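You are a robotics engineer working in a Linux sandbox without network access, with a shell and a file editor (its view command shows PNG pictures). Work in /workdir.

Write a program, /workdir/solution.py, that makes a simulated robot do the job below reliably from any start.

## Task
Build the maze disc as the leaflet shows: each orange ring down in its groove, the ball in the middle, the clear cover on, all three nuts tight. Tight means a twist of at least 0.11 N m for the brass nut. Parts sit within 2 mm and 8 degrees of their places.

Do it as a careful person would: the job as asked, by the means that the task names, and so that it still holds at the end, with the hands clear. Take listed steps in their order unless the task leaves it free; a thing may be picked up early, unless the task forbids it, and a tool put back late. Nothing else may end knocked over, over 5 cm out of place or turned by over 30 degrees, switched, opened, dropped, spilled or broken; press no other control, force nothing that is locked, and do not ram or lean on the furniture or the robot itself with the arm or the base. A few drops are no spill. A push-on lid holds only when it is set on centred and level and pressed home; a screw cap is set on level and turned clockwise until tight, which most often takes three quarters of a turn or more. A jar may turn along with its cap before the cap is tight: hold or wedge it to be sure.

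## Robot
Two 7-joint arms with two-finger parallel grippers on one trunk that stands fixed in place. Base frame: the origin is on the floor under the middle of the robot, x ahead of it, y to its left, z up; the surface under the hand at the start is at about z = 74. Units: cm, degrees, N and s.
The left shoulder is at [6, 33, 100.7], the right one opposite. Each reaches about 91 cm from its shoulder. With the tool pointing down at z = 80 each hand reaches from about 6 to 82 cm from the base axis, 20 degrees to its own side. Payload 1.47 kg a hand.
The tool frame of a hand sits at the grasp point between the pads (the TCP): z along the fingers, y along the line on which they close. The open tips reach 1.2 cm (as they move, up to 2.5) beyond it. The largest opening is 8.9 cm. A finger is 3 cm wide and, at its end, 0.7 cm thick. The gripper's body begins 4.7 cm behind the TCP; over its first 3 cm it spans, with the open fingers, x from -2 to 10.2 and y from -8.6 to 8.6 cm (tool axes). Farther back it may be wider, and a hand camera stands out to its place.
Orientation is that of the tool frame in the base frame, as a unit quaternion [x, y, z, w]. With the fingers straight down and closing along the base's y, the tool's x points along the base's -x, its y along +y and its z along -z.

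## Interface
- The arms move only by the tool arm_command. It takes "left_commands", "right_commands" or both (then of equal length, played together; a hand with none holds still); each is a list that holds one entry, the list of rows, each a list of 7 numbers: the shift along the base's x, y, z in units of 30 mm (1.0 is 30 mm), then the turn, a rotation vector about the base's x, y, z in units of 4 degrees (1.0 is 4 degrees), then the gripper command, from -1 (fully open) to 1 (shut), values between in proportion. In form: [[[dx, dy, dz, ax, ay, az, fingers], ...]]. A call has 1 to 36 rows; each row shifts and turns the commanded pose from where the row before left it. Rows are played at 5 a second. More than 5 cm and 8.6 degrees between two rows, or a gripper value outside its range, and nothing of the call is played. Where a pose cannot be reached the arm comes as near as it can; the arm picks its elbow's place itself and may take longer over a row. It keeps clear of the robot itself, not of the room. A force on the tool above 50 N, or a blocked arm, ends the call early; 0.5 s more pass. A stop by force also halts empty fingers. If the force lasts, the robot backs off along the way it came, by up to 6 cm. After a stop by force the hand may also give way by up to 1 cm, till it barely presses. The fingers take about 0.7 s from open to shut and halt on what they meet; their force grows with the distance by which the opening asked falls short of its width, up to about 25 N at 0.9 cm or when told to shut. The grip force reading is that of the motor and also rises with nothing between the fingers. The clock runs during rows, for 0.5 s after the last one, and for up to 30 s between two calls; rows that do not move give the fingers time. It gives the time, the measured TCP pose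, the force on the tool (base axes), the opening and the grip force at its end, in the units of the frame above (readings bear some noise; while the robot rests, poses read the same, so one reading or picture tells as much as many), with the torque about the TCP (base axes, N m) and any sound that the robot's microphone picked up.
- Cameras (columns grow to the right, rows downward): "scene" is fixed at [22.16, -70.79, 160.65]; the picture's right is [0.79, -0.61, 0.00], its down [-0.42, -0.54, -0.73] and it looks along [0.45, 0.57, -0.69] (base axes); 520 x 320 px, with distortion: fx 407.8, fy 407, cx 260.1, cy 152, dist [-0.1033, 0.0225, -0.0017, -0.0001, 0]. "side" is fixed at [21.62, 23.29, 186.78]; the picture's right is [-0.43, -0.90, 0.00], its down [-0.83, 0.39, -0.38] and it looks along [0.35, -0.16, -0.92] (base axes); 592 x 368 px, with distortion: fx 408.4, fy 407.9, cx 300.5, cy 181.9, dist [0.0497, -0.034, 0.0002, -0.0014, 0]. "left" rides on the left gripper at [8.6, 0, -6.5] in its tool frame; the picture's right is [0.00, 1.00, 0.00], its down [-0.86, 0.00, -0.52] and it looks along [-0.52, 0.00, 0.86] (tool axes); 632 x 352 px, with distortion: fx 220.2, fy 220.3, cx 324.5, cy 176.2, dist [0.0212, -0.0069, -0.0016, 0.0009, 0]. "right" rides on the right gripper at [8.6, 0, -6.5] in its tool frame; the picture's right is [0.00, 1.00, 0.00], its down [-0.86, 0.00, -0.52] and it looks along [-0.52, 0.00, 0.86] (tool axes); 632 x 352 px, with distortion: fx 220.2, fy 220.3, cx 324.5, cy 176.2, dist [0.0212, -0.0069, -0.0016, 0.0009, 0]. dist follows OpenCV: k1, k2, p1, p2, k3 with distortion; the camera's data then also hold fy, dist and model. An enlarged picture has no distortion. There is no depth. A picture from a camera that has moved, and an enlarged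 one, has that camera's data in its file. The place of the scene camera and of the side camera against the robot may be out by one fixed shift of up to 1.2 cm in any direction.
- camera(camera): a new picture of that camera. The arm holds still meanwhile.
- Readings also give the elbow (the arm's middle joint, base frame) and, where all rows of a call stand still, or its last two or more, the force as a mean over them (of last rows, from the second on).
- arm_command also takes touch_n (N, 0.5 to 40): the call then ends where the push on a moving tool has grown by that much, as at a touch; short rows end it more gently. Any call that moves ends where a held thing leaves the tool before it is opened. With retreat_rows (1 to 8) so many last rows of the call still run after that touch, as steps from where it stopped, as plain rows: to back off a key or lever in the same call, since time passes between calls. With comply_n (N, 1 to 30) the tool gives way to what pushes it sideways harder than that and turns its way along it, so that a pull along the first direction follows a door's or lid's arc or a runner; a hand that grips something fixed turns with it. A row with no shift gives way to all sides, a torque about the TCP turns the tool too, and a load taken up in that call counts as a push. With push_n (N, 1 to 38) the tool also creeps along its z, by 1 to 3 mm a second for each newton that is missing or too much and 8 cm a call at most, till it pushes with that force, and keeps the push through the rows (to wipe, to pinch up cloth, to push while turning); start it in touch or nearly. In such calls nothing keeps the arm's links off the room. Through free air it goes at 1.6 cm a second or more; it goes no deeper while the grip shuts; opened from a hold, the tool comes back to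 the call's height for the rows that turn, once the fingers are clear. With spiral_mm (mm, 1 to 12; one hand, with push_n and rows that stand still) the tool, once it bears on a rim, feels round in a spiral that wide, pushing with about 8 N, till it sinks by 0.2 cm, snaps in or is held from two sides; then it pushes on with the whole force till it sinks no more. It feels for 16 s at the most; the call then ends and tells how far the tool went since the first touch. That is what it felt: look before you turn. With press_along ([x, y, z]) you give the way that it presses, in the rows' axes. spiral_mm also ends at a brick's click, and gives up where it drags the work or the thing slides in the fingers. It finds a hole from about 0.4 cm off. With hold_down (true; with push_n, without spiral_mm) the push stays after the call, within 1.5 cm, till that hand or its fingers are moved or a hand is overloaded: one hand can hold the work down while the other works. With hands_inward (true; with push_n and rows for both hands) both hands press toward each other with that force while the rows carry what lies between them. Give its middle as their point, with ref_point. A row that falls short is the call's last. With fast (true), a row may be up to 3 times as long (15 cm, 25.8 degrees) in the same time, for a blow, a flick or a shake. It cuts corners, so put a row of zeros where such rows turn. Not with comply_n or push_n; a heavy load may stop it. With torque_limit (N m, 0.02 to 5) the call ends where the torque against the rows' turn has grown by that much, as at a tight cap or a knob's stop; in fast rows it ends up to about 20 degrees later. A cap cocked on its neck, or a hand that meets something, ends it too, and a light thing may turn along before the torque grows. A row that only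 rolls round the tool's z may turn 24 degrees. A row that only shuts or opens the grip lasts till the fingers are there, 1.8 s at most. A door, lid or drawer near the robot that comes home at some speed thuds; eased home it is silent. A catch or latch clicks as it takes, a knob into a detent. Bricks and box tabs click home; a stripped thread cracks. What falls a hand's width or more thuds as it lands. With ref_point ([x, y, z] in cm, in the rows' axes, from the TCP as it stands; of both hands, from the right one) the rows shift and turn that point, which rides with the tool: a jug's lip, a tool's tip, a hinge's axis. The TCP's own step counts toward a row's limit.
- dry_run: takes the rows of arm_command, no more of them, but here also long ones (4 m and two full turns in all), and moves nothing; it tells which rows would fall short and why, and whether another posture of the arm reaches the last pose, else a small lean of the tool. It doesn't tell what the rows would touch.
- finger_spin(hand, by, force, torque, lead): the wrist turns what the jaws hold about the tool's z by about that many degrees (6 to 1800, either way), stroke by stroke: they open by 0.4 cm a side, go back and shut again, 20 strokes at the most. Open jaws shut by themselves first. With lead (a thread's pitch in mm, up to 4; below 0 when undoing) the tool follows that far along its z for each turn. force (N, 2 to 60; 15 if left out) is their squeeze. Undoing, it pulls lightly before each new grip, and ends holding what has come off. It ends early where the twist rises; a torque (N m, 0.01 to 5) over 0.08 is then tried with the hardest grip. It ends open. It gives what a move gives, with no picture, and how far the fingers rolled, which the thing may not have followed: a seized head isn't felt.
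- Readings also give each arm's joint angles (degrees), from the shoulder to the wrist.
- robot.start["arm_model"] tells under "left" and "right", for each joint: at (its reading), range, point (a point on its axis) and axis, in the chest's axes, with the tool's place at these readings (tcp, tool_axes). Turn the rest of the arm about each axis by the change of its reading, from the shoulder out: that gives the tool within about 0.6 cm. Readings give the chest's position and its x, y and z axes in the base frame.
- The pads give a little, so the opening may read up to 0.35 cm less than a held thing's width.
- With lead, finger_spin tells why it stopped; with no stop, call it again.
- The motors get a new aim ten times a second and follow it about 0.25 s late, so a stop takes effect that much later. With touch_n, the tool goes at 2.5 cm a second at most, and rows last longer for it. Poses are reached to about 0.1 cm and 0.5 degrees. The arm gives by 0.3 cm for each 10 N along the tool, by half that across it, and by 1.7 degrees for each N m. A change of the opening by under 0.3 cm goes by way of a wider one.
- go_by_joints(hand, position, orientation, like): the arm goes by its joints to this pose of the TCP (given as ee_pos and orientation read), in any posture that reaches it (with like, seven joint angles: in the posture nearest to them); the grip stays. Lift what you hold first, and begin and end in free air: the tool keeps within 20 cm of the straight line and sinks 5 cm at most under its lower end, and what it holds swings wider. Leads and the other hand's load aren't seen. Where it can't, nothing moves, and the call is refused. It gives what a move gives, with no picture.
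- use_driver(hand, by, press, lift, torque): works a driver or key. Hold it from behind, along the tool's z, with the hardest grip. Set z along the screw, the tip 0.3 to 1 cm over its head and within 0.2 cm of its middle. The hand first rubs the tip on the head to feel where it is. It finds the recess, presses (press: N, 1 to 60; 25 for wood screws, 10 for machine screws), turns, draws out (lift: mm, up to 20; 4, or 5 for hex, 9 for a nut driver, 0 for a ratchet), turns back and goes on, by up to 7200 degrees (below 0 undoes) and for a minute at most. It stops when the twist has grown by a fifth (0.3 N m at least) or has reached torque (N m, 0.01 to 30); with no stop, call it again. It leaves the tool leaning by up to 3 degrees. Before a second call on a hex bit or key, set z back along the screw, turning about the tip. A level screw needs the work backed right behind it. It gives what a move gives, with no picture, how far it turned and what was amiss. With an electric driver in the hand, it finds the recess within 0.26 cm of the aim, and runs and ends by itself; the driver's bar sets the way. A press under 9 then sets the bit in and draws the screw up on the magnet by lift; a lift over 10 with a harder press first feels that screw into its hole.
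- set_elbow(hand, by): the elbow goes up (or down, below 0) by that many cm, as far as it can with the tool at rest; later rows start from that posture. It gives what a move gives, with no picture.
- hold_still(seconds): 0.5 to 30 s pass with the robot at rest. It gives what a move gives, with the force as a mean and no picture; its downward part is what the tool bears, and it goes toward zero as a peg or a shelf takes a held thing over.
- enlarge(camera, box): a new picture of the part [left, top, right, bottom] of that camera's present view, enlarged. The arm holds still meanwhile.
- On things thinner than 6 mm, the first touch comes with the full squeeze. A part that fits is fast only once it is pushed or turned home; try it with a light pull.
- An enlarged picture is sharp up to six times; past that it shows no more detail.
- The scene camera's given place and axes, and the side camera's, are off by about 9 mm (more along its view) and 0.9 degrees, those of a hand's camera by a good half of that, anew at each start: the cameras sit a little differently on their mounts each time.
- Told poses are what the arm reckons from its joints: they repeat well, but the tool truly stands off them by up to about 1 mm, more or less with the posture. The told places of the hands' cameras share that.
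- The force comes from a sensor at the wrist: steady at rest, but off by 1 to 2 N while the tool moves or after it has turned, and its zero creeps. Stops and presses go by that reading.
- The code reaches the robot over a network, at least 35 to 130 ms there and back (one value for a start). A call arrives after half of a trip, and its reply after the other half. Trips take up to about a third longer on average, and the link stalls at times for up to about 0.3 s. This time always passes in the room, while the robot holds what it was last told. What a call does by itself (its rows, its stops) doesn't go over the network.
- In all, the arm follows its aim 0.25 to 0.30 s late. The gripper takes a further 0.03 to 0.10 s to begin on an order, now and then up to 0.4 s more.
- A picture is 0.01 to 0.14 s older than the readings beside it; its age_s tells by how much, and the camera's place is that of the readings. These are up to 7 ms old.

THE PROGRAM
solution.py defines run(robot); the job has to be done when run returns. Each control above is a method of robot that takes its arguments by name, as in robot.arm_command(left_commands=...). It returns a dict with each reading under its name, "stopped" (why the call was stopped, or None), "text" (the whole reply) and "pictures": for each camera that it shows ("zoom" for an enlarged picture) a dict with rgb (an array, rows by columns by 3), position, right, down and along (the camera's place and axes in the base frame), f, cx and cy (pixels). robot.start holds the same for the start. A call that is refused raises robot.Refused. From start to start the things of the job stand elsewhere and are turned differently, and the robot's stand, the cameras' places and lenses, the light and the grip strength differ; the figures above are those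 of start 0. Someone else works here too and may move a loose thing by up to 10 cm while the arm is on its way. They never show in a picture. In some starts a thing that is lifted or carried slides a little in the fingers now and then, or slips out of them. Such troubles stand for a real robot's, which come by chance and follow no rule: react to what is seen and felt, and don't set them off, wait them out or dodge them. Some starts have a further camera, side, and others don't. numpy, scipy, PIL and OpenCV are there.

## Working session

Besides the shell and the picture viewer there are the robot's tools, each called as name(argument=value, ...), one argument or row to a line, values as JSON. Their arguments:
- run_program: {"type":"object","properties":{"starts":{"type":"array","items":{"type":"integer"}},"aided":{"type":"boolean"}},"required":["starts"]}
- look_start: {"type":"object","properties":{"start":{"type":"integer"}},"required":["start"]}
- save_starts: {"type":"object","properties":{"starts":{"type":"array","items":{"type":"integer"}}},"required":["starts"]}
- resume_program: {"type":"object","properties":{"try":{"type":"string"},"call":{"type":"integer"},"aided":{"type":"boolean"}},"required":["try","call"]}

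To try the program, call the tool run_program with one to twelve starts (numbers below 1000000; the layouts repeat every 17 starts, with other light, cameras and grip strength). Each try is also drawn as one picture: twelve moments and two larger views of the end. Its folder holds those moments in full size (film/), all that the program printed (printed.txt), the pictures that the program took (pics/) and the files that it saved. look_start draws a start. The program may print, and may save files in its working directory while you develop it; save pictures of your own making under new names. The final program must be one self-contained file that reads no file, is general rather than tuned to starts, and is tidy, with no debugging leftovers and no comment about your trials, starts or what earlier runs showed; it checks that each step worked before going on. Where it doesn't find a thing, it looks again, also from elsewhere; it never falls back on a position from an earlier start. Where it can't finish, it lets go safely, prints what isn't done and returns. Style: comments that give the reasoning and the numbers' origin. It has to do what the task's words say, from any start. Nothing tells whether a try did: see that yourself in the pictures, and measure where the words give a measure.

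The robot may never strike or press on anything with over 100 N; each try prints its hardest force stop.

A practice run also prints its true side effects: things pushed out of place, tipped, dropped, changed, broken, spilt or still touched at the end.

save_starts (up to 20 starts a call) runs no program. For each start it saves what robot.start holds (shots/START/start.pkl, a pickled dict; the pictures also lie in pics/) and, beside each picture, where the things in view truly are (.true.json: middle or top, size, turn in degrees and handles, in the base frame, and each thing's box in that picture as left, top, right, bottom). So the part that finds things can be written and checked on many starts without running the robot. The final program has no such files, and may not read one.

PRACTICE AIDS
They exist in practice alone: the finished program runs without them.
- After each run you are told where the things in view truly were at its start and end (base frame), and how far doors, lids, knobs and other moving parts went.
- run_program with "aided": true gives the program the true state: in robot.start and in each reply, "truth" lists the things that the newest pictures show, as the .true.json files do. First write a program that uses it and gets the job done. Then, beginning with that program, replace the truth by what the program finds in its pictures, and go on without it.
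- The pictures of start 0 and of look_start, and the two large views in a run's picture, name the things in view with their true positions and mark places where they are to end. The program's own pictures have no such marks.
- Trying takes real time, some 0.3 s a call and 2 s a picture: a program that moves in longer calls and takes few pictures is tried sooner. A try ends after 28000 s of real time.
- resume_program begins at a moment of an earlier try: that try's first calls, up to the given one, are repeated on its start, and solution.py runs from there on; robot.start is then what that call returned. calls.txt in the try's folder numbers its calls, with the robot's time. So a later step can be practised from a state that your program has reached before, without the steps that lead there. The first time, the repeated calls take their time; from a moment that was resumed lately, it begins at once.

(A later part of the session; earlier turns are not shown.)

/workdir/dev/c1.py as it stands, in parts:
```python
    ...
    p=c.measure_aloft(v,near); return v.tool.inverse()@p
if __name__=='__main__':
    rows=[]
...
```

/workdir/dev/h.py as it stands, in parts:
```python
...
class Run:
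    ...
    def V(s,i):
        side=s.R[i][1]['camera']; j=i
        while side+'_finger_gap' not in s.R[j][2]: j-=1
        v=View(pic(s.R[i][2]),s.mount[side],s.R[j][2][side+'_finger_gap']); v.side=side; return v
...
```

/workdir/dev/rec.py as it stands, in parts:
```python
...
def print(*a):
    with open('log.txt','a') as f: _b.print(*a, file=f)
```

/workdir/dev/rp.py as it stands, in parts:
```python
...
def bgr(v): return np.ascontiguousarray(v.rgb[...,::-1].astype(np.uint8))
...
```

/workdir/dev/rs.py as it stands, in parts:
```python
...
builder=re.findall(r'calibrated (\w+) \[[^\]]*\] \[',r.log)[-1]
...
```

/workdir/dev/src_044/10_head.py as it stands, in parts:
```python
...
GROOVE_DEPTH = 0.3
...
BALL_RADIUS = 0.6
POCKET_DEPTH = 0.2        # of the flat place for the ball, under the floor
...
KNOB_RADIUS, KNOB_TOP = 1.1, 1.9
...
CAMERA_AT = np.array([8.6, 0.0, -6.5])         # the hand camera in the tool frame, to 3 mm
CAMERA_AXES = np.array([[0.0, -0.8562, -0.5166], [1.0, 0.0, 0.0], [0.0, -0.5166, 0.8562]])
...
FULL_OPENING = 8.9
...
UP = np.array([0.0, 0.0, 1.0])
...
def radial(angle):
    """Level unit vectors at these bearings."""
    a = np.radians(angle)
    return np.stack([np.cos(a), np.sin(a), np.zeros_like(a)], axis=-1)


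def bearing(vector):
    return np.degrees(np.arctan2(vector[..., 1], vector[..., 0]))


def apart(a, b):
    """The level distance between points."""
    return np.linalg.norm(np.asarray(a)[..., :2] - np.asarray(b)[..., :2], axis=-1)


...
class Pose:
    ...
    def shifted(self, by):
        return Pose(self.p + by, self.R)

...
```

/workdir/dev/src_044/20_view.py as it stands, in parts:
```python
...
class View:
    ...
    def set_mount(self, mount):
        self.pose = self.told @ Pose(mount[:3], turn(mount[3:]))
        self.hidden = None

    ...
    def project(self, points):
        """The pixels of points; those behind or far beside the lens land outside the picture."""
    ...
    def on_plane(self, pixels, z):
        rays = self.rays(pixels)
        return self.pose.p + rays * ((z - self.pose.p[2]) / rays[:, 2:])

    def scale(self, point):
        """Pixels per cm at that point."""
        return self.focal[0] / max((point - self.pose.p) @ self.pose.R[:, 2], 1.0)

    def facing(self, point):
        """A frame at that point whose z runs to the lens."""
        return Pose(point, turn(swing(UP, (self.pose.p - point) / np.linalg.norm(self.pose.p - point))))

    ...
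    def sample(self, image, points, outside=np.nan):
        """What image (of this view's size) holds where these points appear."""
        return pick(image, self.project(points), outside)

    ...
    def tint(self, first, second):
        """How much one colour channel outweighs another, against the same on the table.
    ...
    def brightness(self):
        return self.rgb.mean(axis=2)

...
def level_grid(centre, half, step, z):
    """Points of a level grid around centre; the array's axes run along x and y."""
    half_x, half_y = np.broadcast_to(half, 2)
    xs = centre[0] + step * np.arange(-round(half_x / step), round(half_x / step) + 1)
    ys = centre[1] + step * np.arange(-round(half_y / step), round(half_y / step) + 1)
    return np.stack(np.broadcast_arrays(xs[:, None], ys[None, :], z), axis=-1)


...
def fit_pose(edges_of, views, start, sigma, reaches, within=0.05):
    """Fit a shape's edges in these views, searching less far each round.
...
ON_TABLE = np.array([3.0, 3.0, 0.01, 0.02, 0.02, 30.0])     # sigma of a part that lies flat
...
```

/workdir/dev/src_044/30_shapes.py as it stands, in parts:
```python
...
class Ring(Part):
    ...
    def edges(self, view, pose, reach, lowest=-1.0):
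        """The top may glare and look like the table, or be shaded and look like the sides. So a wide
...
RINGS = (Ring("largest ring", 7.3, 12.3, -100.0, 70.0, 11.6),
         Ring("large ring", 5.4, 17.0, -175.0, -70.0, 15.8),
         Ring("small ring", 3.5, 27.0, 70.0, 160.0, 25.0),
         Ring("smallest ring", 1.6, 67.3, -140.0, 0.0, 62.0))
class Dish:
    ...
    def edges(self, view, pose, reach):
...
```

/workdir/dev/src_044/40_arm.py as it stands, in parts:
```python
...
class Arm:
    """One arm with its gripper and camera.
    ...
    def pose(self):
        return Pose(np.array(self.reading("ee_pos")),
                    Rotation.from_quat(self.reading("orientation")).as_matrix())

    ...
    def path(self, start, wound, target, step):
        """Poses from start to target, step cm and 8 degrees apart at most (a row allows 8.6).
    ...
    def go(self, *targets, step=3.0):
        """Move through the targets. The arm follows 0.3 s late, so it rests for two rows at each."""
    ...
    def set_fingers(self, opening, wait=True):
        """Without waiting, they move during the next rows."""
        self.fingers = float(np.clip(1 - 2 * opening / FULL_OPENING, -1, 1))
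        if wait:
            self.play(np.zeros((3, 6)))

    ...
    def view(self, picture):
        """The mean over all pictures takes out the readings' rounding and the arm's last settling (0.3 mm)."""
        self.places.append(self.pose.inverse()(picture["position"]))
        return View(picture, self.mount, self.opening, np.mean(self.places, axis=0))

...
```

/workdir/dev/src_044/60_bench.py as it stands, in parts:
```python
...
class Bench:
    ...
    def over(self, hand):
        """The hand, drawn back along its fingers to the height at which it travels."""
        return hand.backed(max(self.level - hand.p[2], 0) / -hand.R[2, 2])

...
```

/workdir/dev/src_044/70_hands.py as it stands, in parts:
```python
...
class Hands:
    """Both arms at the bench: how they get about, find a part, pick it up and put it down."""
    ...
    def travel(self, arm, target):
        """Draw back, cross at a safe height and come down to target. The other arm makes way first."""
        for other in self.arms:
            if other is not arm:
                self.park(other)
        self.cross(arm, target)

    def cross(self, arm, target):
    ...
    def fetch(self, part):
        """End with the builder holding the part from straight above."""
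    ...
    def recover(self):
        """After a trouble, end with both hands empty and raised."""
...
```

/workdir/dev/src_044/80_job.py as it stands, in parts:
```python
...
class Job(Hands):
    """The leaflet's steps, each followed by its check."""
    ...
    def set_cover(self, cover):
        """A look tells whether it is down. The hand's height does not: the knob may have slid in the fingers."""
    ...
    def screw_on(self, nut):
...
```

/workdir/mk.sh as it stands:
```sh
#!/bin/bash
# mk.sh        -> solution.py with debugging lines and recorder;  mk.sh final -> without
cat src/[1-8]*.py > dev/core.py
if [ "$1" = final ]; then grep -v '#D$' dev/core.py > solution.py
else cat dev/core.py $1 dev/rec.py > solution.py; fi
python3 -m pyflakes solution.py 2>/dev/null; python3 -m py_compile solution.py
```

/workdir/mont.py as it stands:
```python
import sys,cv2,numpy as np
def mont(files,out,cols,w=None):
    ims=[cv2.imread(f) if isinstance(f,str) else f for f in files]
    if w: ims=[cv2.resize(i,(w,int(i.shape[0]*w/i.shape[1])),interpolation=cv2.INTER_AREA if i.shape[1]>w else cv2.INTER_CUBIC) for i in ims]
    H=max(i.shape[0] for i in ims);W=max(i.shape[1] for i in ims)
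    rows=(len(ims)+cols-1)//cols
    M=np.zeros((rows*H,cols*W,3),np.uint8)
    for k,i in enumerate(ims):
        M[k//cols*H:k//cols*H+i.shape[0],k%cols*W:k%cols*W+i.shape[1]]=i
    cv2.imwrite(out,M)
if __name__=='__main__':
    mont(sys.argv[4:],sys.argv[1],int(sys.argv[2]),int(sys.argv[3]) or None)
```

```bash
cd /workdir/dev && cat > x_watch.py <<'E'
import inspect as _in
_W={'on':False,'job':None}
def _watch(label):
    job=_W['job']; o=job.arms[1]; c=job.bench.dish.p+0.4*UP; n=job.link.robot._n+1
    o.lens.told=o.pose@Pose(CAMERA_AT,CAMERA_AXES); o.lens.set_mount(o.mount); u,v=o.lens.project(c).round().astype(int).tolist()
    job.link.robot.enlarge(camera='right',box=[u-52,v-29,u+52,v+29]); L=job.link.readings
    print('W',n,label,L['clock'],L['left_ee_pos'],L['left_ft_force'],L['left_finger_gap'])
def _wrap(cls,name,label=None,cond=lambda self,*a,**k:True):
    f=getattr(cls,name)
    def g(self,*a,**k):
        r=f(self,*a,**k)
        caller=_in.stack()[1].function
        if _W['on'] and caller in WATCH.get(name,()) : _watch(f'{caller}.{name}')
        return r
    setattr(cls,name,g)
WATCH={'lower':('start_nut',),'start_nut':('screw_on',),'settle':('run_down','tighten'),'go':('run_down','screw_on'),'spin':('tighten',),'feel':('screw_on',)}
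for n in ('lower','start_nut','spin','feel'): _wrap(Job,n)
for n in ('settle','go'): _wrap(Arm,n)
_play=Arm.play
def _p(self,steps,**k):
    r=_play(self,steps,**k)
    if _W['on'] and _in.stack()[1].function=='ease_fingers':
        o=(1-self.fingers)*FULL_OPENING/2
        if o<1.8: _watch('closed')
    return r
Arm.play=_p
_park=Hands.park
Hands.park=lambda self,arm: None if _W['on'] else _park(self,arm)
def _observe(self):
    o=self.arms[1]; _W['on']=False; o.set_fingers(FULL_OPENING,wait=False)
    self.travel(o,o.facing(self.bench.dish.p+0.4*UP,30,25,14)); _W['on']=True; _watch('post')
def _build(self):
    b=self.bench; _W['job']=self
    if not b.cover.fitted: self.fetch(b.cover); self.set_cover(b.cover)
    _observe(self)
    for k in (0,1):
        self.fetch(b.nuts[k]); self.screw_on(b.nuts[k]); print('FITTED',k)
    _W['on']=False
Job.build=_build
E
grep FITTED ../runs/034_start99/log.txt; cat b1.py | head -30; python3 rs.py 034_start99 $(grep 'FITTED ball' ../runs/034_start99/log.txt | sed 's/.*t=//') dev/x_watch.py
```

```text
FITTED largest ring t=201.2
FITTED large ring t=322.8
FITTED small ring t=411.3
FITTED smallest ring t=460.1
FITTED ball t=533.7
FITTED cover t=588.0
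FITTED nut 1 t=787.8
FITTED nut 2 t=998.4
FITTED nut 3 t=1186.1
import sys
from h import *
r=Run(sys.argv[1]); r.mount=Run(sys.argv[2]).mount; dish=Run(sys.argv[2]).dish
W=re.findall(r'^W (\d+) (\w+) (\S+) (\[.*?\])',r.log,re.M); rings=[RINGS[3],RINGS[2]]; ref=None; I=[]
for k,(n,lab,t,p) in enumerate(W):
    if lab=='arm_co' and W[k+1][1]=='arm_co': continue
    v=r.V(int(n)); I.append(int(n)); c=dish.p+0.4*UP
    def top(view,pose,reach):
        g=RINGS[2]; e=g.edges(view,pose,reach,lowest=1.7); return e
    pose,sh=fit_pose(top,[v],dish@RINGS[2].seats[0],ON_TABLE/10,(.16,.16,.12,.08))
    L=cv2.GaussianBlur(v.brightness(),(0,0),1.0); L=cv2.morphologyEx(L,cv2.MORPH_TOPHAT,np.ones((13,13)))
    u=v.project(c) if ref is None else last; yy,xx=np.indices(L.shape); m=np.hypot(xx-u[0],yy-u[1])<(25 if ref is None else 9)
    L=np.maximum(L*m-0.5*(L*m).max(),0); last=np.array([(L*xx).sum(),(L*yy).sum()])/L.sum()
    g=v.on_plane([last],c[2]+.4)[0]
    if ref is None: ref=(g,pose)
    b=(g-ref[0])[:2]*10; d=(pose.p-ref[1].p)[:2]*10
    print(n,lab,t,p,'ball',b,'dish',d,'yaw %.2f'%(pose.yaw-ref[1].yaw),'rel',b-d,round(sh,2),int(L.max()*2))
r.show([I[0],I[7],I[-2],I[-1]],2,500)
resume 034_start99 call 271 fitted ['largest ring', 'large ring', 'small ring', 'smallest ring', 'ball']
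```

resume_program(
  try="034_start99",
  call=271,
)

```text
start 99: the program ran to its end; ended at 555 s after 11 calls; force stops 0; side effects: none; picture: runs/045_start99/film.png
truly, at the start (base frame, cm): smallest maze ring middle [46.4, -18.0, 74.9], turned -30.0 degrees; small maze ring middle [78.1, 60.8, 74.9], turned 103.0 degrees; large maze ring middle [81.3, -21.1, 74.9], turned 73.0 degrees; largest maze ring middle [59.0, -0.9, 74.9], turned 89.0 degrees; steel ball middle [68.4, -23.6, 74.6], turned 9.0 degrees; clear cover middle [55.4, 54.8, 75.6], turned -110.0 degrees; brass nut middle [75.2, 35.0, 74.7], turned 32.0 degrees; brass nut middle [66.5, 38.0, 74.7], turned 137.0 degrees; brass nut middle [72.3, 40.5, 74.7], turned 146.0 degrees; lamp module middle [56.0, 80.0, 76.1], turned -90.0 degrees
truly, at the end (base frame, cm): smallest maze ring middle [60.1, 21.8, 76.0], turned -89.0 degrees; small maze ring middle [60.5, 21.8, 76.0], turned -90.0 degrees; large maze ring middle [60.6, 22.4, 76.0], turned -90.0 degrees; largest maze ring middle [60.7, 22.0, 76.0], turned -90.0 degrees; clear cover middle [55.3, 54.8, 75.6], turned -110.0 degrees; brass nut middle [75.2, 35.0, 74.7], turned 32.0 degrees; brass nut middle [66.5, 38.0, 74.7], turned 137.0 degrees; brass nut middle [72.3, 40.5, 74.7], turned 146.0 degrees; lamp module middle [56.0, 80.0, 76.1], turned -90.0 degrees; tower pole middle [55.0, 90.0, 76.9], turned -90.0 degrees; cover rest middle [55.4, 40.7, 74.6], turned -77.0 degrees; peg carrier middle [40.5, -95.0, 78.5], turned -90.0 degrees; lamp module middle [67.0, 79.0, 76.1], turned -90.0 degrees; carrier rest middle [40.5, -95.0, 74.6], turned -90.0 degrees; pallet plate middle [55.5, -95.0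, 76.7], turned -90.0 degrees; tower lid middle [67.0, 89.5, 74.8], turned -90.0 degrees
```

```bash
cd /workdir && cat runs/045_start99/log.txt | cut -c1-200 | tail -20; cat runs/045_start99/printed.txt | tail
```

```text
  take cover left at [55.26 54.63 77.96] lean 0 winding 156 slack 18.6 t=534.8
      cover 0.5216155 0.9658119658119658 [55.41 54.59 74.68] 3.9549838718771873
    look (array([55.41, 54.59, 74.68]), np.float64(-0.0), np.float64(4.0), array([ 1.53, -0.41, -0.95])) [-25.5  22.1   2.  111.1  -0.8  47.  -23.2]
      settle 0.62/0.26
      settle 0.64/0.26
    grip False 2.21 2.2 28.0 [ 0.17 -0.26 -0.66]
Stopped: the left hand did not get to its aim (stopped in row 5 (left hand): the held thing left the tool; the commanded pose is now the measured one).
Not fitted: cover, nut 1, nut 2, nut 3.
```

```bash
cd /workdir/dev && python3 - <<'E'
s=open('x_watch.py').read()
s=s[:s.index('def _build')]+'''def _try(self,part,step):
    for _ in range(6):
        try:
            self.recover(); self.fetch(part); step(part); print('FITTED',part.name); return
        except Trouble as t: print('TROUBLE',t); _W['on']=False
        finally: pass
def _build(self):
    b=self.bench; _W['job']=self
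    if not b.cover.fitted: _try(self,b.cover,self.set_cover)
    def step(nut):
        if not _W['on']:
            self.builder.go(b.over(self.builder.pose).shifted([-10,15,3])); _W['on']=True
            o=self.arms[1]; o.set_fingers(FULL_OPENING,wait=False); p=self.builder.pose
            self.cross(o,o.facing(b.dish.p+0.4*UP,30,25,14)); _watch('post')
        self.screw_on(nut)
    for k in (0,1): _try(self,b.nuts[k],step)
    _W['on']=False
Job.build=_build
'''
s=s.replace("self.builder.go(b.over(self.builder.pose).shifted([-10,15,3])); ","")
open('x_watch.py','w').write(s)
E
python3 rs.py 034_start99 533.7 dev/x_watch.py
```

```text
resume 034_start99 call 271 fitted ['largest ring', 'large ring', 'small ring', 'smallest ring', 'ball']
```

resume_program(
  try="034_start99",
  call=271,
)

```text
start 99: the program ran to its end; ended at 1276 s after 509 calls; force stops 0; side effects: none; picture: runs/046_start99/film.png
truly, at the start (base frame, cm): smallest maze ring middle [46.4, -18.0, 74.9], turned -30.0 degrees; small maze ring middle [78.1, 60.8, 74.9], turned 103.0 degrees; large maze ring middle [81.3, -21.1, 74.9], turned 73.0 degrees; largest maze ring middle [59.0, -0.9, 74.9], turned 89.0 degrees; steel ball middle [68.4, -23.6, 74.6], turned 9.0 degrees; clear cover middle [55.4, 54.8, 75.6], turned -110.0 degrees; brass nut middle [75.2, 35.0, 74.7], turned 32.0 degrees; brass nut middle [66.5, 38.0, 74.7], turned 137.0 degrees; brass nut middle [72.3, 40.5, 74.7], turned 146.0 degrees; lamp module middle [56.0, 80.0, 76.1], turned -90.0 degrees
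truly, at the end (base frame, cm): smallest maze ring middle [60.0, 21.8, 76.0], turned -89.0 degrees; small maze ring middle [60.5, 21.8, 76.0], turned -90.0 degrees; large maze ring middle [60.5, 22.4, 76.0], turned -91.0 degrees; largest maze ring middle [60.6, 22.0, 76.0], turned -91.0 degrees; steel ball middle [60.6, 21.9, 75.9], turned 120.0 degrees; clear cover middle [60.4, 22.0, 77.9], turned -90.0 degrees; brass nut middle [55.8, 30.2, 78.0], turned -94.0 degrees; brass nut middle [69.9, 22.0, 78.0], turned 36.0 degrees; brass nut middle [72.3, 40.5, 74.7], turned 146.0 degrees; lamp module middle [56.0, 80.0, 76.1], turned -90.0 degrees; tower pole middle [55.0, 90.0, 76.9], turned -90.0 degrees; cover rest middle [55.4, 40.7, 74.6], turned -77.0 degrees; peg carrier middle [40.5, -95.0, 78.5], turned -90.0 degrees; lamp module middle [67.0, 79.0, 76.1], turned -90.0 degrees; carrier rest middle [40.5, -95.0, 74.6], turned -90.0 degrees; pallet plate middle [55.5, -95.0, 76.7], turned -90.0 degrees
```

```bash
cd /workdir/dev && grep -E 'TROUBLE|FITTED|spin|nut check' ../runs/046_start99/log.txt | cut -c1-160; cat > b6.py <<'E'
import sys
from h import *
r=Run(sys.argv[1]); r.mount=Run(sys.argv[2]).mount; dish=Run(sys.argv[2]).dish
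W=re.findall(r'^W (\d+) (\S+) (\S+) (\[.*?\]) (\[.*?\]) (\S+)',r.log,re.M); ref=None; rows=[]
for k,(n,lab,t,p,f,gap) in enumerate(W):
    v=r.V(int(n)); c=dish.p+0.4*UP
    pose,sh=fit_pose(lambda view,pose,reach: RINGS[2].edges(view,pose,reach,lowest=1.7),[v],dish@RINGS[2].seats[0],ON_TABLE/10,(.16,.16,.12,.08))
    L=cv2.GaussianBlur(v.brightness(),(0,0),1.0); L=cv2.morphologyEx(L,cv2.MORPH_TOPHAT,np.ones((13,13)))
    u=v.project(c) if ref is None else last; yy,xx=np.indices(L.shape); m=np.hypot(xx-u[0],yy-u[1])<(25 if ref is None else 12)
    top=(L*m).max(); L=np.maximum(L*m-0.5*top,0); px=np.array([(L*xx).sum(),(L*yy).sum()])/L.sum()
    if top>40 or ref is None: last=px
    g=v.on_plane([px],c[2]+.4)[0]
    if ref is None: ref=(g,pose)
    rows.append((lab,float(t),(g-ref[0])[:2]*10,(pose.p-ref[1].p)[:2]*10,pose.yaw-ref[1].yaw,sh,top,eval(f)))
pickle.dump(rows,open('/tmp/rows.pkl','wb'))
for lab,t,b,d,y,sh,top,f in rows: print(f'{lab[-9:]:9s}{t:7.0f} dish {d[0]:5.2f} {d[1]:5.2f} {y:5.2f} rel {(b-d)[0]:5.2f} {(b-d)[1]:5.2f} {sh:.1f} {top:3.0f}',np.round(f[:2]))
E
python3 b6.py 046_start99 034_start99
```

```text
FITTED cover
    spin the twist at the wrist rose to the torque asked for 108.0 [69.95 21.94 80.22] 3.03 None
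W 270 tighten.spin 914.3 [69.95, 21.94, 80.22] [0.3, 0.0, -0.2] 3.03
    nut check -0.05863986500202145 0.17
FITTED nut 1
    spin the twist at the wrist rose to the torque asked for 112.0 [55.76 30.12 80.19] 2.96 None
W 500 tighten.spin 1256.4 [55.76, 30.12, 80.19] [0.4, 0.5, 0.1] 2.96
    nut check 0.04136013499802971 0.17
FITTED nut 2
post         592 dish  0.00  0.00  0.00 rel  0.00  0.00 1.0 162 [ 0. -0.]
nut.lower    609 dish -0.20 -0.02 -0.09 rel  0.07  0.03 1.0 159 [0. 0.]
start_nut    609 dish -0.21 -0.02 -0.09 rel  0.08  0.03 1.0 160 [0. 0.]
wn.settle    616 dish -0.29 -0.02 -0.09 rel  0.07  0.02 1.0 159 [0. 0.]
closed       619 dish -0.09 -0.05 -0.14 rel  0.02  0.06 1.0 160 [0. 0.]
n_down.go    623 dish -0.10 -0.10 -0.15 rel  0.01  0.07 1.0 159 [0. 0.]
wn.settle    632 dish -0.17 -0.09 -0.13 rel  0.01  0.06 1.0 159 [0. 0.]
closed       635 dish -0.05 -0.08 -0.15 rel  0.01  0.06 1.0 161 [0. 0.]
n_down.go    640 dish -0.07 -0.11 -0.15 rel  0.02  0.06 1.0 162 [0. 0.]
wn.settle    652 dish -0.07 -0.10 -0.15 rel  0.01  0.06 1.0 157 [0. 0.]
closed       656 dish -0.01 -0.04 -0.17 rel  0.01  0.05 1.0 150 [-3.  1.]
n_down.go    660 dish  0.06 -0.13 -0.19 rel  0.00  0.05 1.0 159 [-0. -0.]
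wn.settle    669 dish  0.06 -0.13 -0.18 rel  0.00  0.05 1.0 157 [0. 0.]
closed       674 dish  0.08 -0.13 -0.20 rel  0.03  0.05 1.0 158 [0. 0.]
n_down.go    678 dish  0.06 -0.05 -0.21 rel  0.00  0.06 1.0 161 [0. 0.]
wn.settle    686 dish -0.00 -0.07 -0.22 rel  0.00  0.05 1.0 158 [ 0. -0.]
closed       690 dish  0.07 -0.11 -0.20 rel  0.01  0.05 1.0 160 [0. 0.]
n_down.go    695 dish  0.08 -0.14 -0.22 rel  0.00  0.05 1.0 161 [-0.  0.]
wn.settle    710 dish  0.06 -0.11 -0.21 rel  0.01  0.05 1.0 161 [0. 0.]
closed       713 dish  0.10 -0.12 -0.23 rel  0.01  0.05 1.0 157 [-0.  0.]
n_down.go    718 dish  0.06 -0.04 -0.23 rel  0.01  0.05 1.0 162 [0. 0.]
wn.settle    730 dish  0.01 -0.16 -0.23 rel  0.01  0.06 1.0 157 [ 0. -0.]
closed       734 dish  0.08 -0.13 -0.23 rel  0.01  0.05 1.0 161 [0. 0.]
n_down.go    738 dish -0.24  0.13 -0.11 rel -0.02  0.09 1.0 158 [0. 0.]
wn.settle    747 dish -0.23  0.13 -0.11 rel -0.00  0.08 1.0 159 [0. 0.]
closed       750 dish -0.32  0.06 -0.10 rel -0.02  0.10 1.0 156 [0. 0.]
n_down.go    754 dish -0.26  0.04 -0.12 rel -0.04  0.09 1.0 156 [0. 0.]
wn.settle    769 dish -0.34  0.03 -0.13 rel -0.02  0.08 1.0 158 [0. 0.]
closed       773 dish -0.18  0.04 -0.15 rel -0.02  0.10 1.0 158 [0. 0.]
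n_down.go    777 dish -0.20  0.13 -0.16 rel -0.02  0.10 1.0 155 [0. 0.]
wn.settle    790 dish -0.20  0.04 -0.15 rel -0.02  0.10 1.0 157 [0. 0.]
closed       793 dish -0.06  0.06 -0.21 rel -0.10  0.14 1.0 160 [-3.  1.]
n_down.go    798 dish  0.16  0.05 -0.28 rel -0.08  0.14 1.0 161 [-0.  0.]
wn.settle    811 dish  0.15  0.04 -0.28 rel -0.09  0.15 1.0 161 [0. 0.]
closed       816 dish  0.22 -0.06 -0.31 rel -0.12  0.16 1.0 159 [0. 0.]
n_down.go    820 dish  0.20 -0.03 -0.32 rel -0.12  0.15 1.0 161 [0. 0.]
wn.settle    828 dish  0.22 -0.03 -0.31 rel -0.10  0.15 1.0 158 [ 0. -0.]
closed       831 dish  0.20 -0.05 -0.31 rel -0.11  0.16 1.0 150 [0. 0.]
n_down.go    836 dish  0.19 -0.01 -0.31 rel -0.12  0.17 1.0 162 [-0.  0.]
wn.settle    844 dish  0.17  0.06 -0.32 rel -0.10  0.15 1.0 163 [ 0. -0.]
closed       848 dish  0.19 -0.05 -0.32 rel -0.11  0.15 1.0 157 [0. 0.]
n_down.go    853 dish -0.04  0.26 -0.19 rel -0.13  0.16 1.0 160 [0. 0.]
wn.settle    868 dish -0.04  0.17 -0.18 rel -0.12  0.15 1.0 157 [0. 0.]
closed       872 dish  0.13  0.08 -0.24 rel -0.17  0.20 1.0 158 [0. 1.]
n_down.go    876 dish  0.12  0.17 -0.24 rel -0.17  0.22 1.0 163 [0. 1.]
wn.settle    885 dish  0.04  0.07 -0.23 rel -0.16  0.18 1.0 151 [0. 0.]
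closed       889 dish -0.02  0.01 -0.31 rel -0.18  0.23 1.0 160 [2. 2.]
n_down.go    893 dish  0.28  0.15 -0.25 rel -0.17  0.21 1.0 159 [-1. -1.]
en.settle    899 dish  0.28  0.15 -0.24 rel -0.17  0.21 1.0 159 [0. 0.]
hten.spin    914 dish  0.40 -0.04 -0.39 rel -0.27  0.33 1.0 160 [0. 0.]
rew_on.go    916 dish  0.43 -0.05 -0.38 rel -0.27  0.32 1.0 161 [0. 0.]
w_on.feel    920 dish  0.31 -0.03 -0.39 rel -0.27  0.33 1.0 160 [-0.  0.]
nut.lower    954 dish -0.09  0.48 -0.14 rel -0.01 -0.03 1.0 158 [-0.  0.]
start_nut    954 dish -0.08  0.58 -0.13 rel -0.02 -0.04 1.0 160 [-0.  0.]
wn.settle    967 dish -0.08  0.47 -0.15 rel -0.02 -0.03 1.0 162 [0. 0.]
closed       970 dish -0.07  0.52 -0.17 rel -0.04 -0.00 1.0 163 [-0. -0.]
n_down.go    975 dish  0.58  0.12 -0.54 rel -0.05  0.01 1.0 160 [-2.  3.]
wn.settle    984 dish  0.60  0.20 -0.55 rel -0.05 -0.00 1.0 164 [-0.  0.]
closed       987 dish  0.62  0.11 -0.54 rel -0.05  0.02 1.0 163 [-0.  0.]
n_down.go    992 dish  0.46  0.04 -0.45 rel -0.04 -0.01 1.0 163 [-0.  0.]
wn.settle   1000 dish  0.48 -0.03 -0.44 rel -0.05 -0.00 1.0 161 [ 0. -0.]
closed      1004 dish  0.47 -0.03 -0.46 rel -0.05  0.01 1.0 164 [0. 0.]
n_down.go   1009 dish  0.40 -0.07 -0.39 rel -0.06  0.01 1.0 162 [-0.  1.]
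wn.settle   1022 dish  0.40 -0.12 -0.37 rel -0.06 -0.00 1.0 161 [ 0. -0.]
closed      1026 dish  0.39 -0.02 -0.37 rel -0.05 -0.01 1.0 161 [0. 0.]
n_down.go   1030 dish  0.35 -0.15 -0.36 rel -0.05 -0.02 1.0 162 [-0.  0.]
wn.settle   1039 dish  0.30 -0.13 -0.37 rel -0.05 -0.01 1.0 159 [-0.  0.]
closed      1043 dish  0.37 -0.14 -0.37 rel -0.06 -0.00 1.0 152 [0. 0.]
n_down.go   1048 dish  0.38 -0.06 -0.38 rel -0.06 -0.01 1.0 160 [0. 0.]
wn.settle   1058 dish  0.36 -0.13 -0.38 rel -0.06 -0.00 1.0 162 [0. 0.]
closed      1062 dish  0.38 -0.12 -0.38 rel -0.05 -0.01 1.0 163 [0. 0.]
n_down.go   1066 dish  0.26 -0.18 -0.31 rel -0.05 -0.02 1.0 164 [1. 2.]
wn.settle   1075 dish  0.22 -0.28 -0.25 rel -0.04 -0.03 1.0 159 [0. 0.]
closed      1078 dish  0.21 -0.29 -0.25 rel -0.04 -0.01 1.0 164 [0. 0.]
n_down.go   1083 dish  0.17 -0.30 -0.25 rel -0.05  0.00 1.0 159 [-0.  0.]
wn.settle   1096 dish  0.19 -0.20 -0.24 rel -0.05  0.01 1.0 158 [0. 0.]
closed      1100 dish  0.20 -0.29 -0.25 rel -0.05 -0.02 1.0 161 [-0.  0.]
n_down.go   1104 dish  0.21 -0.21 -0.26 rel -0.04 -0.02 1.0 164 [0. 0.]
wn.settle   1113 dish  0.21 -0.30 -0.26 rel -0.04 -0.02 1.0 164 [0. 0.]
closed      1117 dish  0.21 -0.20 -0.25 rel -0.04 -0.02 1.0 162 [-0.  1.]
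n_down.go   1122 dish  0.13 -0.26 -0.27 rel -0.04 -0.03 1.0 163 [0. 0.]
wn.settle   1133 dish  0.21 -0.28 -0.27 rel -0.04 -0.02 1.0 164 [0. 0.]
closed      1138 dish  0.19 -0.18 -0.29 rel -0.04 -0.02 1.0 164 [-2.  1.]
n_down.go   1142 dish  0.28 -0.16 -0.34 rel -0.05 -0.03 1.0 163 [-0.  0.]
wn.settle   1150 dish  0.27 -0.21 -0.32 rel -0.06  0.00 1.0 158 [0. 0.]
closed      1154 dish  0.30 -0.14 -0.34 rel -0.04 -0.02 1.0 153 [-0.  1.]
n_down.go   1158 dish  0.11  0.13 -0.41 rel -0.04 -0.02 1.0 160 [-0. -0.]
wn.settle   1168 dish  0.13  0.23 -0.40 rel -0.05  0.00 1.0 162 [0. 0.]
closed      1172 dish  0.23  0.17 -0.45 rel -0.10  0.00 1.0 161 [-2.  1.]
n_down.go   1176 dish  0.33 -0.13 -0.51 rel -0.10 -0.03 1.0 161 [-2.  3.]
wn.settle   1185 dish  0.40 -0.14 -0.51 rel -0.10 -0.05 1.0 158 [0. 0.]
closed      1189 dish  0.39 -0.15 -0.51 rel -0.11 -0.04 1.0 160 [0. 0.]
n_down.go   1193 dish  0.35 -0.09 -0.54 rel -0.09 -0.05 1.0 163 [-1.  3.]
wn.settle   1209 dish  0.42 -0.15 -0.52 rel -0.10 -0.05 1.0 161 [0. 0.]
closed      1213 dish  0.37 -0.13 -0.49 rel -0.10 -0.03 1.0 156 [0. 0.]
n_down.go   1217 dish  0.17 -0.32 -0.31 rel -0.10 -0.04 1.0 162 [1. 1.]
wn.settle   1225 dish  0.06 -0.41 -0.31 rel -0.09 -0.04 1.0 163 [0. 0.]
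closed      1229 dish  0.15 -0.42 -0.32 rel -0.09 -0.05 1.0 158 [0. 0.]
n_down.go   1234 dish  0.13 -0.42 -0.32 rel -0.09 -0.05 1.0 162 [0. 1.]
en.settle   1242 dish  0.15 -0.32 -0.31 rel -0.10 -0.04 1.0 155 [0. 1.]
hten.spin   1256 dish  0.07 -0.21 -0.28 rel -0.08 -0.25 1.0 160 [0. 0.]
rew_on.go   1258 dish  0.07 -0.21 -0.31 rel -0.08 -0.26 1.0 147 [0. 0.]
w_on.feel   1262 dish  0.06 -0.21 -0.29 rel -0.08 -0.26 1.0 162 [-0.  0.]
```

```bash
cd /workdir/dev && cat > b7.py <<'E'
from h import *
ims=[]
for d in sorted(glob.glob('/workdir/runs/039_start*')):
    r=Run(os.path.basename(d)); W=re.findall(r'^W (\d+) (\w+) ',r.log,re.M)
    if not W: continue
    v=r.V(int(W[-1][0])); c=r.dish.p+0.4*UP
    u=v.project(c); s=v.scale(c)*2.0
    M=np.array([[150/s,0,150-u[0]*150/s],[0,150/s,150-u[1]*150/s]])
    ims.append(cv2.warpAffine(bgr(v),M,(300,300),flags=cv2.INTER_CUBIC))
    e=v.pose.p-c; print(r.start,round(np.degrees(np.arctan2(e[2],np.hypot(*e[:2])))),round(bearing(e)),round(v.scale(c)),end='; ')
while len(ims)%4: ims.append(0*ims[0])
cv2.imwrite('o.png',np.vstack([np.hstack(ims[k:k+4]) for k in range(0,len(ims),4)]))
E
python3 b7.py
```

```text
106 46 -171 45; 107 45 -166 44; 108 45 -164 46; 109 44 -165 47; 110 44 -166 44; 111 44 -165 44; 113 45 -173 44; 114 44 -166 46; 115 45 -161 44; 116 45 -159 46; 117 45 -166 45; 
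```

View /workdir/dev/o.png

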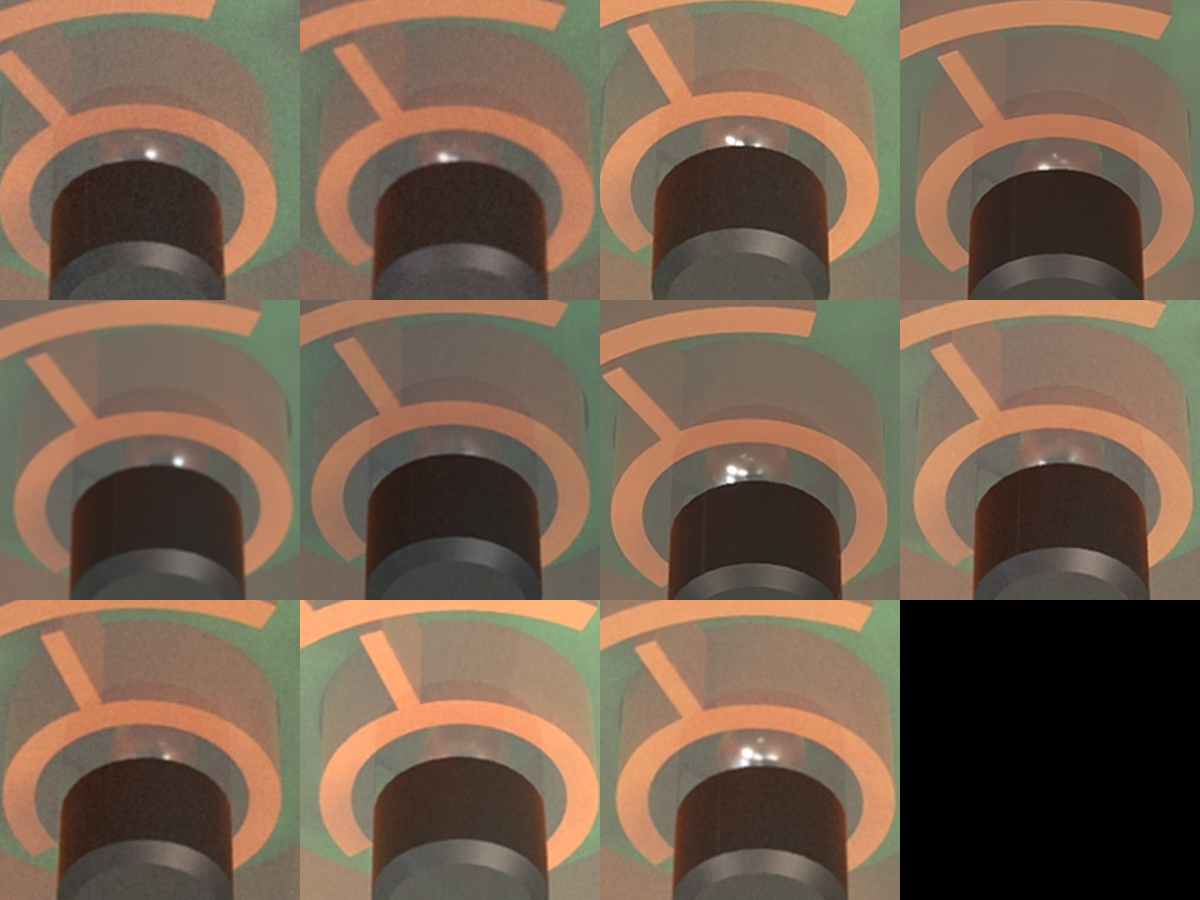

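```bash
cd /workdir/dev && cat > b8.py <<'E'
from h import *
import sys
def slit(view,centre):
    """centre: nominal middle of ball"""
    step=0.01
    toward=view.pose.p-centre; toward/=np.linalg.norm(toward); side=radial(bearing(toward)+90); up=np.cross(toward,side)
    flat=level_grid((0,0),(1.1,0.45),step,0.0)
    P=Pose(centre,np.c_[side,up,toward])(flat)
    def radius(z): return apart(P+(view.pose.p-P)*((z-P[...,2:])/(view.pose.p[2]-P[...,2:])),centre)
    floor=centre[2]-BALL_RADIUS+POCKET_DEPTH
    free=(radius(floor+1.5)<1.4-0.07)&(radius(floor+1.8)>KNOB_RADIUS+0.1)
    red=view.sample(view.tint(0,1),P,0.0)
    return flat,free,red,side,view.sample(view.rgb,P,0.0)
def offset(view,centre):
    flat,free,red,side,rgb=slit(view,centre)
    S=np.arange(-0.35,0.351,0.01); sc=[]
    for s in S:
        r=apart(flat,(s,0))-BALL_RADIUS; half=flat[...,0]>s; st=[]
        for h in (half,~half):
            a=free&h&(r<0)&(r>-0.12); b=free&h&(r>0)&(r<0.12)
            st.append(red[a].mean()-red[b].mean() if a.any() and b.any() else 0)
        sc.append(st)
    sc=np.array(sc); t=sc.sum(1); k=t.argmax()
    return S[k],sc[k],S[sc.argmax(0)],side,rgb,free
if __name__=='__main__':
  ims=[]
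  for d in sorted(glob.glob('/workdir/runs/039_start*')):
    r=Run(os.path.basename(d)); W=re.findall(r'^W (\d+) (\w+) ',r.log,re.M)
    if not W: continue
    out=[]; row=[]
    for n,lab in W:
        v=r.V(int(n))
        pose,sh=fit_pose(lambda view,pose,reach: RINGS[3].edges(view,pose,reach,lowest=1.7),[v],r.dish@RINGS[3].seats[0],ON_TABLE/10,(.16,.16,.16,.12,.08))
        c=pose.p+(GROOVE_DEPTH-POCKET_DEPTH+BALL_RADIUS)*UP
        s,st,each,side,rgb,free=offset(v,c); out.append(f'{s*10:5.1f} ({each[0]*10:4.1f},{each[1]*10:4.1f}; {st[0]*100:.1f},{st[1]*100:.1f}; {sh:.1f})')
        im=np.clip((rgb-rgb[free].mean(0))*4+110,0,255); im[~free]*=.4
        im=np.ascontiguousarray(im.transpose(1,0,2)[::-1,:,::-1]).astype(np.uint8); cv2.circle(im,(110+int(round(s*100)),45),60,(0,255,255),1); row.append(im)
    print(r.start,side[:2],*out); ims.append(np.hstack(row))
  cv2.imwrite('o.png',np.vstack(ims))
E
python3 b8.py
```

```text
106 [ 0.15 -0.99]  -1.6 (-2.2,-1.4; 1.2,-1.3; 0.4)  -0.4 (-0.9,-0.3; 5.6,7.6; 0.9)  -0.5 (-0.9,-0.2; 5.9,6.5; 0.9)  -0.5 (-0.9,-0.3; 5.4,7.2; 0.9)
107 [ 0.24 -0.97]   0.3 ( 0.1, 0.3; 5.7,4.9; 0.9)   0.3 (-0.3, 0.6; 4.8,4.9; 0.9)   0.0 (-0.5, 0.5; 5.0,4.4; 0.9)  -0.6 (-0.9, 0.0; 6.0,4.6; 0.9)
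108 [ 0.27 -0.96]  -3.5 ( 0.3,-3.5; -0.9,3.2; 0.4)   2.7 ( 2.2, 2.7; 0.8,7.6; 0.4)   1.9 ( 1.5,-3.5; 0.0,2.1; 0.4)  -3.5 ( 1.0,-3.5; -1.3,2.9; 0.4)
109 [ 0.25 -0.97]   1.0 ( 0.9, 1.3; 5.6,4.8; 0.9)   0.3 ( 0.2, 0.7; 5.4,5.6; 0.9)   0.9 ( 0.8, 1.3; 5.4,5.2; 0.9)  -0.7 (-1.0,-0.1; 3.6,4.5; 0.9)
110 [ 0.25 -0.97]  -0.3 (-0.4,-0.2; 5.0,6.1; 0.9)  -1.2 (-1.4,-1.1; 5.3,6.5; 0.9)  -1.8 (-2.0,-1.7; 5.5,6.5; 0.9)  -1.9 (-2.2,-1.8; 5.5,6.7; 0.9)
111 [ 0.26 -0.96]   0.1 (-0.2, 0.3; 5.5,5.4; 0.9)  -1.0 (-1.5,-0.7; 4.6,5.2; 0.9)  -0.9 (-1.4,-0.6; 4.4,5.5; 0.9)  -0.8 (-1.4,-0.6; 4.5,6.3; 0.9)
113 [ 0.12 -0.99]   0.6 ( 0.4, 0.7; 6.4,8.1; 0.8)   0.4 ( 0.0, 0.8; 5.6,6.5; 0.8)   0.6 ( 0.3, 0.7; 6.2,7.8; 0.8)   0.3 ( 0.1, 0.5; 6.2,7.7; 0.9)
114 [ 0.24 -0.97]  -0.2 (-0.6, 0.0; 6.5,6.3; 0.9)  -0.5 (-0.8,-0.4; 6.6,6.0; 0.9)  -1.1 (-1.2,-0.9; 6.6,5.3; 0.9)  -1.1 (-1.7,-0.8; 5.6,5.5; 0.9)
115 [ 0.32 -0.95]   0.5 ( 0.3, 0.7; 6.0,4.9; 0.9)   0.2 (-0.5, 0.5; 5.2,5.0; 0.9)  -0.5 (-1.0,-0.2; 5.5,5.6; 0.9)  -1.5 (-2.0,-1.3; 5.2,5.6; 0.9)
116 [ 0.37 -0.93]  -0.5 (-0.9,-0.2; 4.4,4.9; 0.9)  -0.7 (-0.9,-0.4; 4.9,3.7; 0.9)  -0.3 (-0.6,-0.1; 4.8,4.7; 0.9)  -0.9 (-1.7,-0.6; 4.2,4.6; 0.8)
117 [ 0.25 -0.97]   0.0 (-0.4, 0.4; 6.2,7.1; 0.9)  -0.2 (-0.4, 0.1; 6.8,7.0; 0.9)  -0.3 (-0.5, 0.0; 7.7,7.1; 0.9)  -0.8 (-1.0,-0.5; 6.7,7.2; 0.9)
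```

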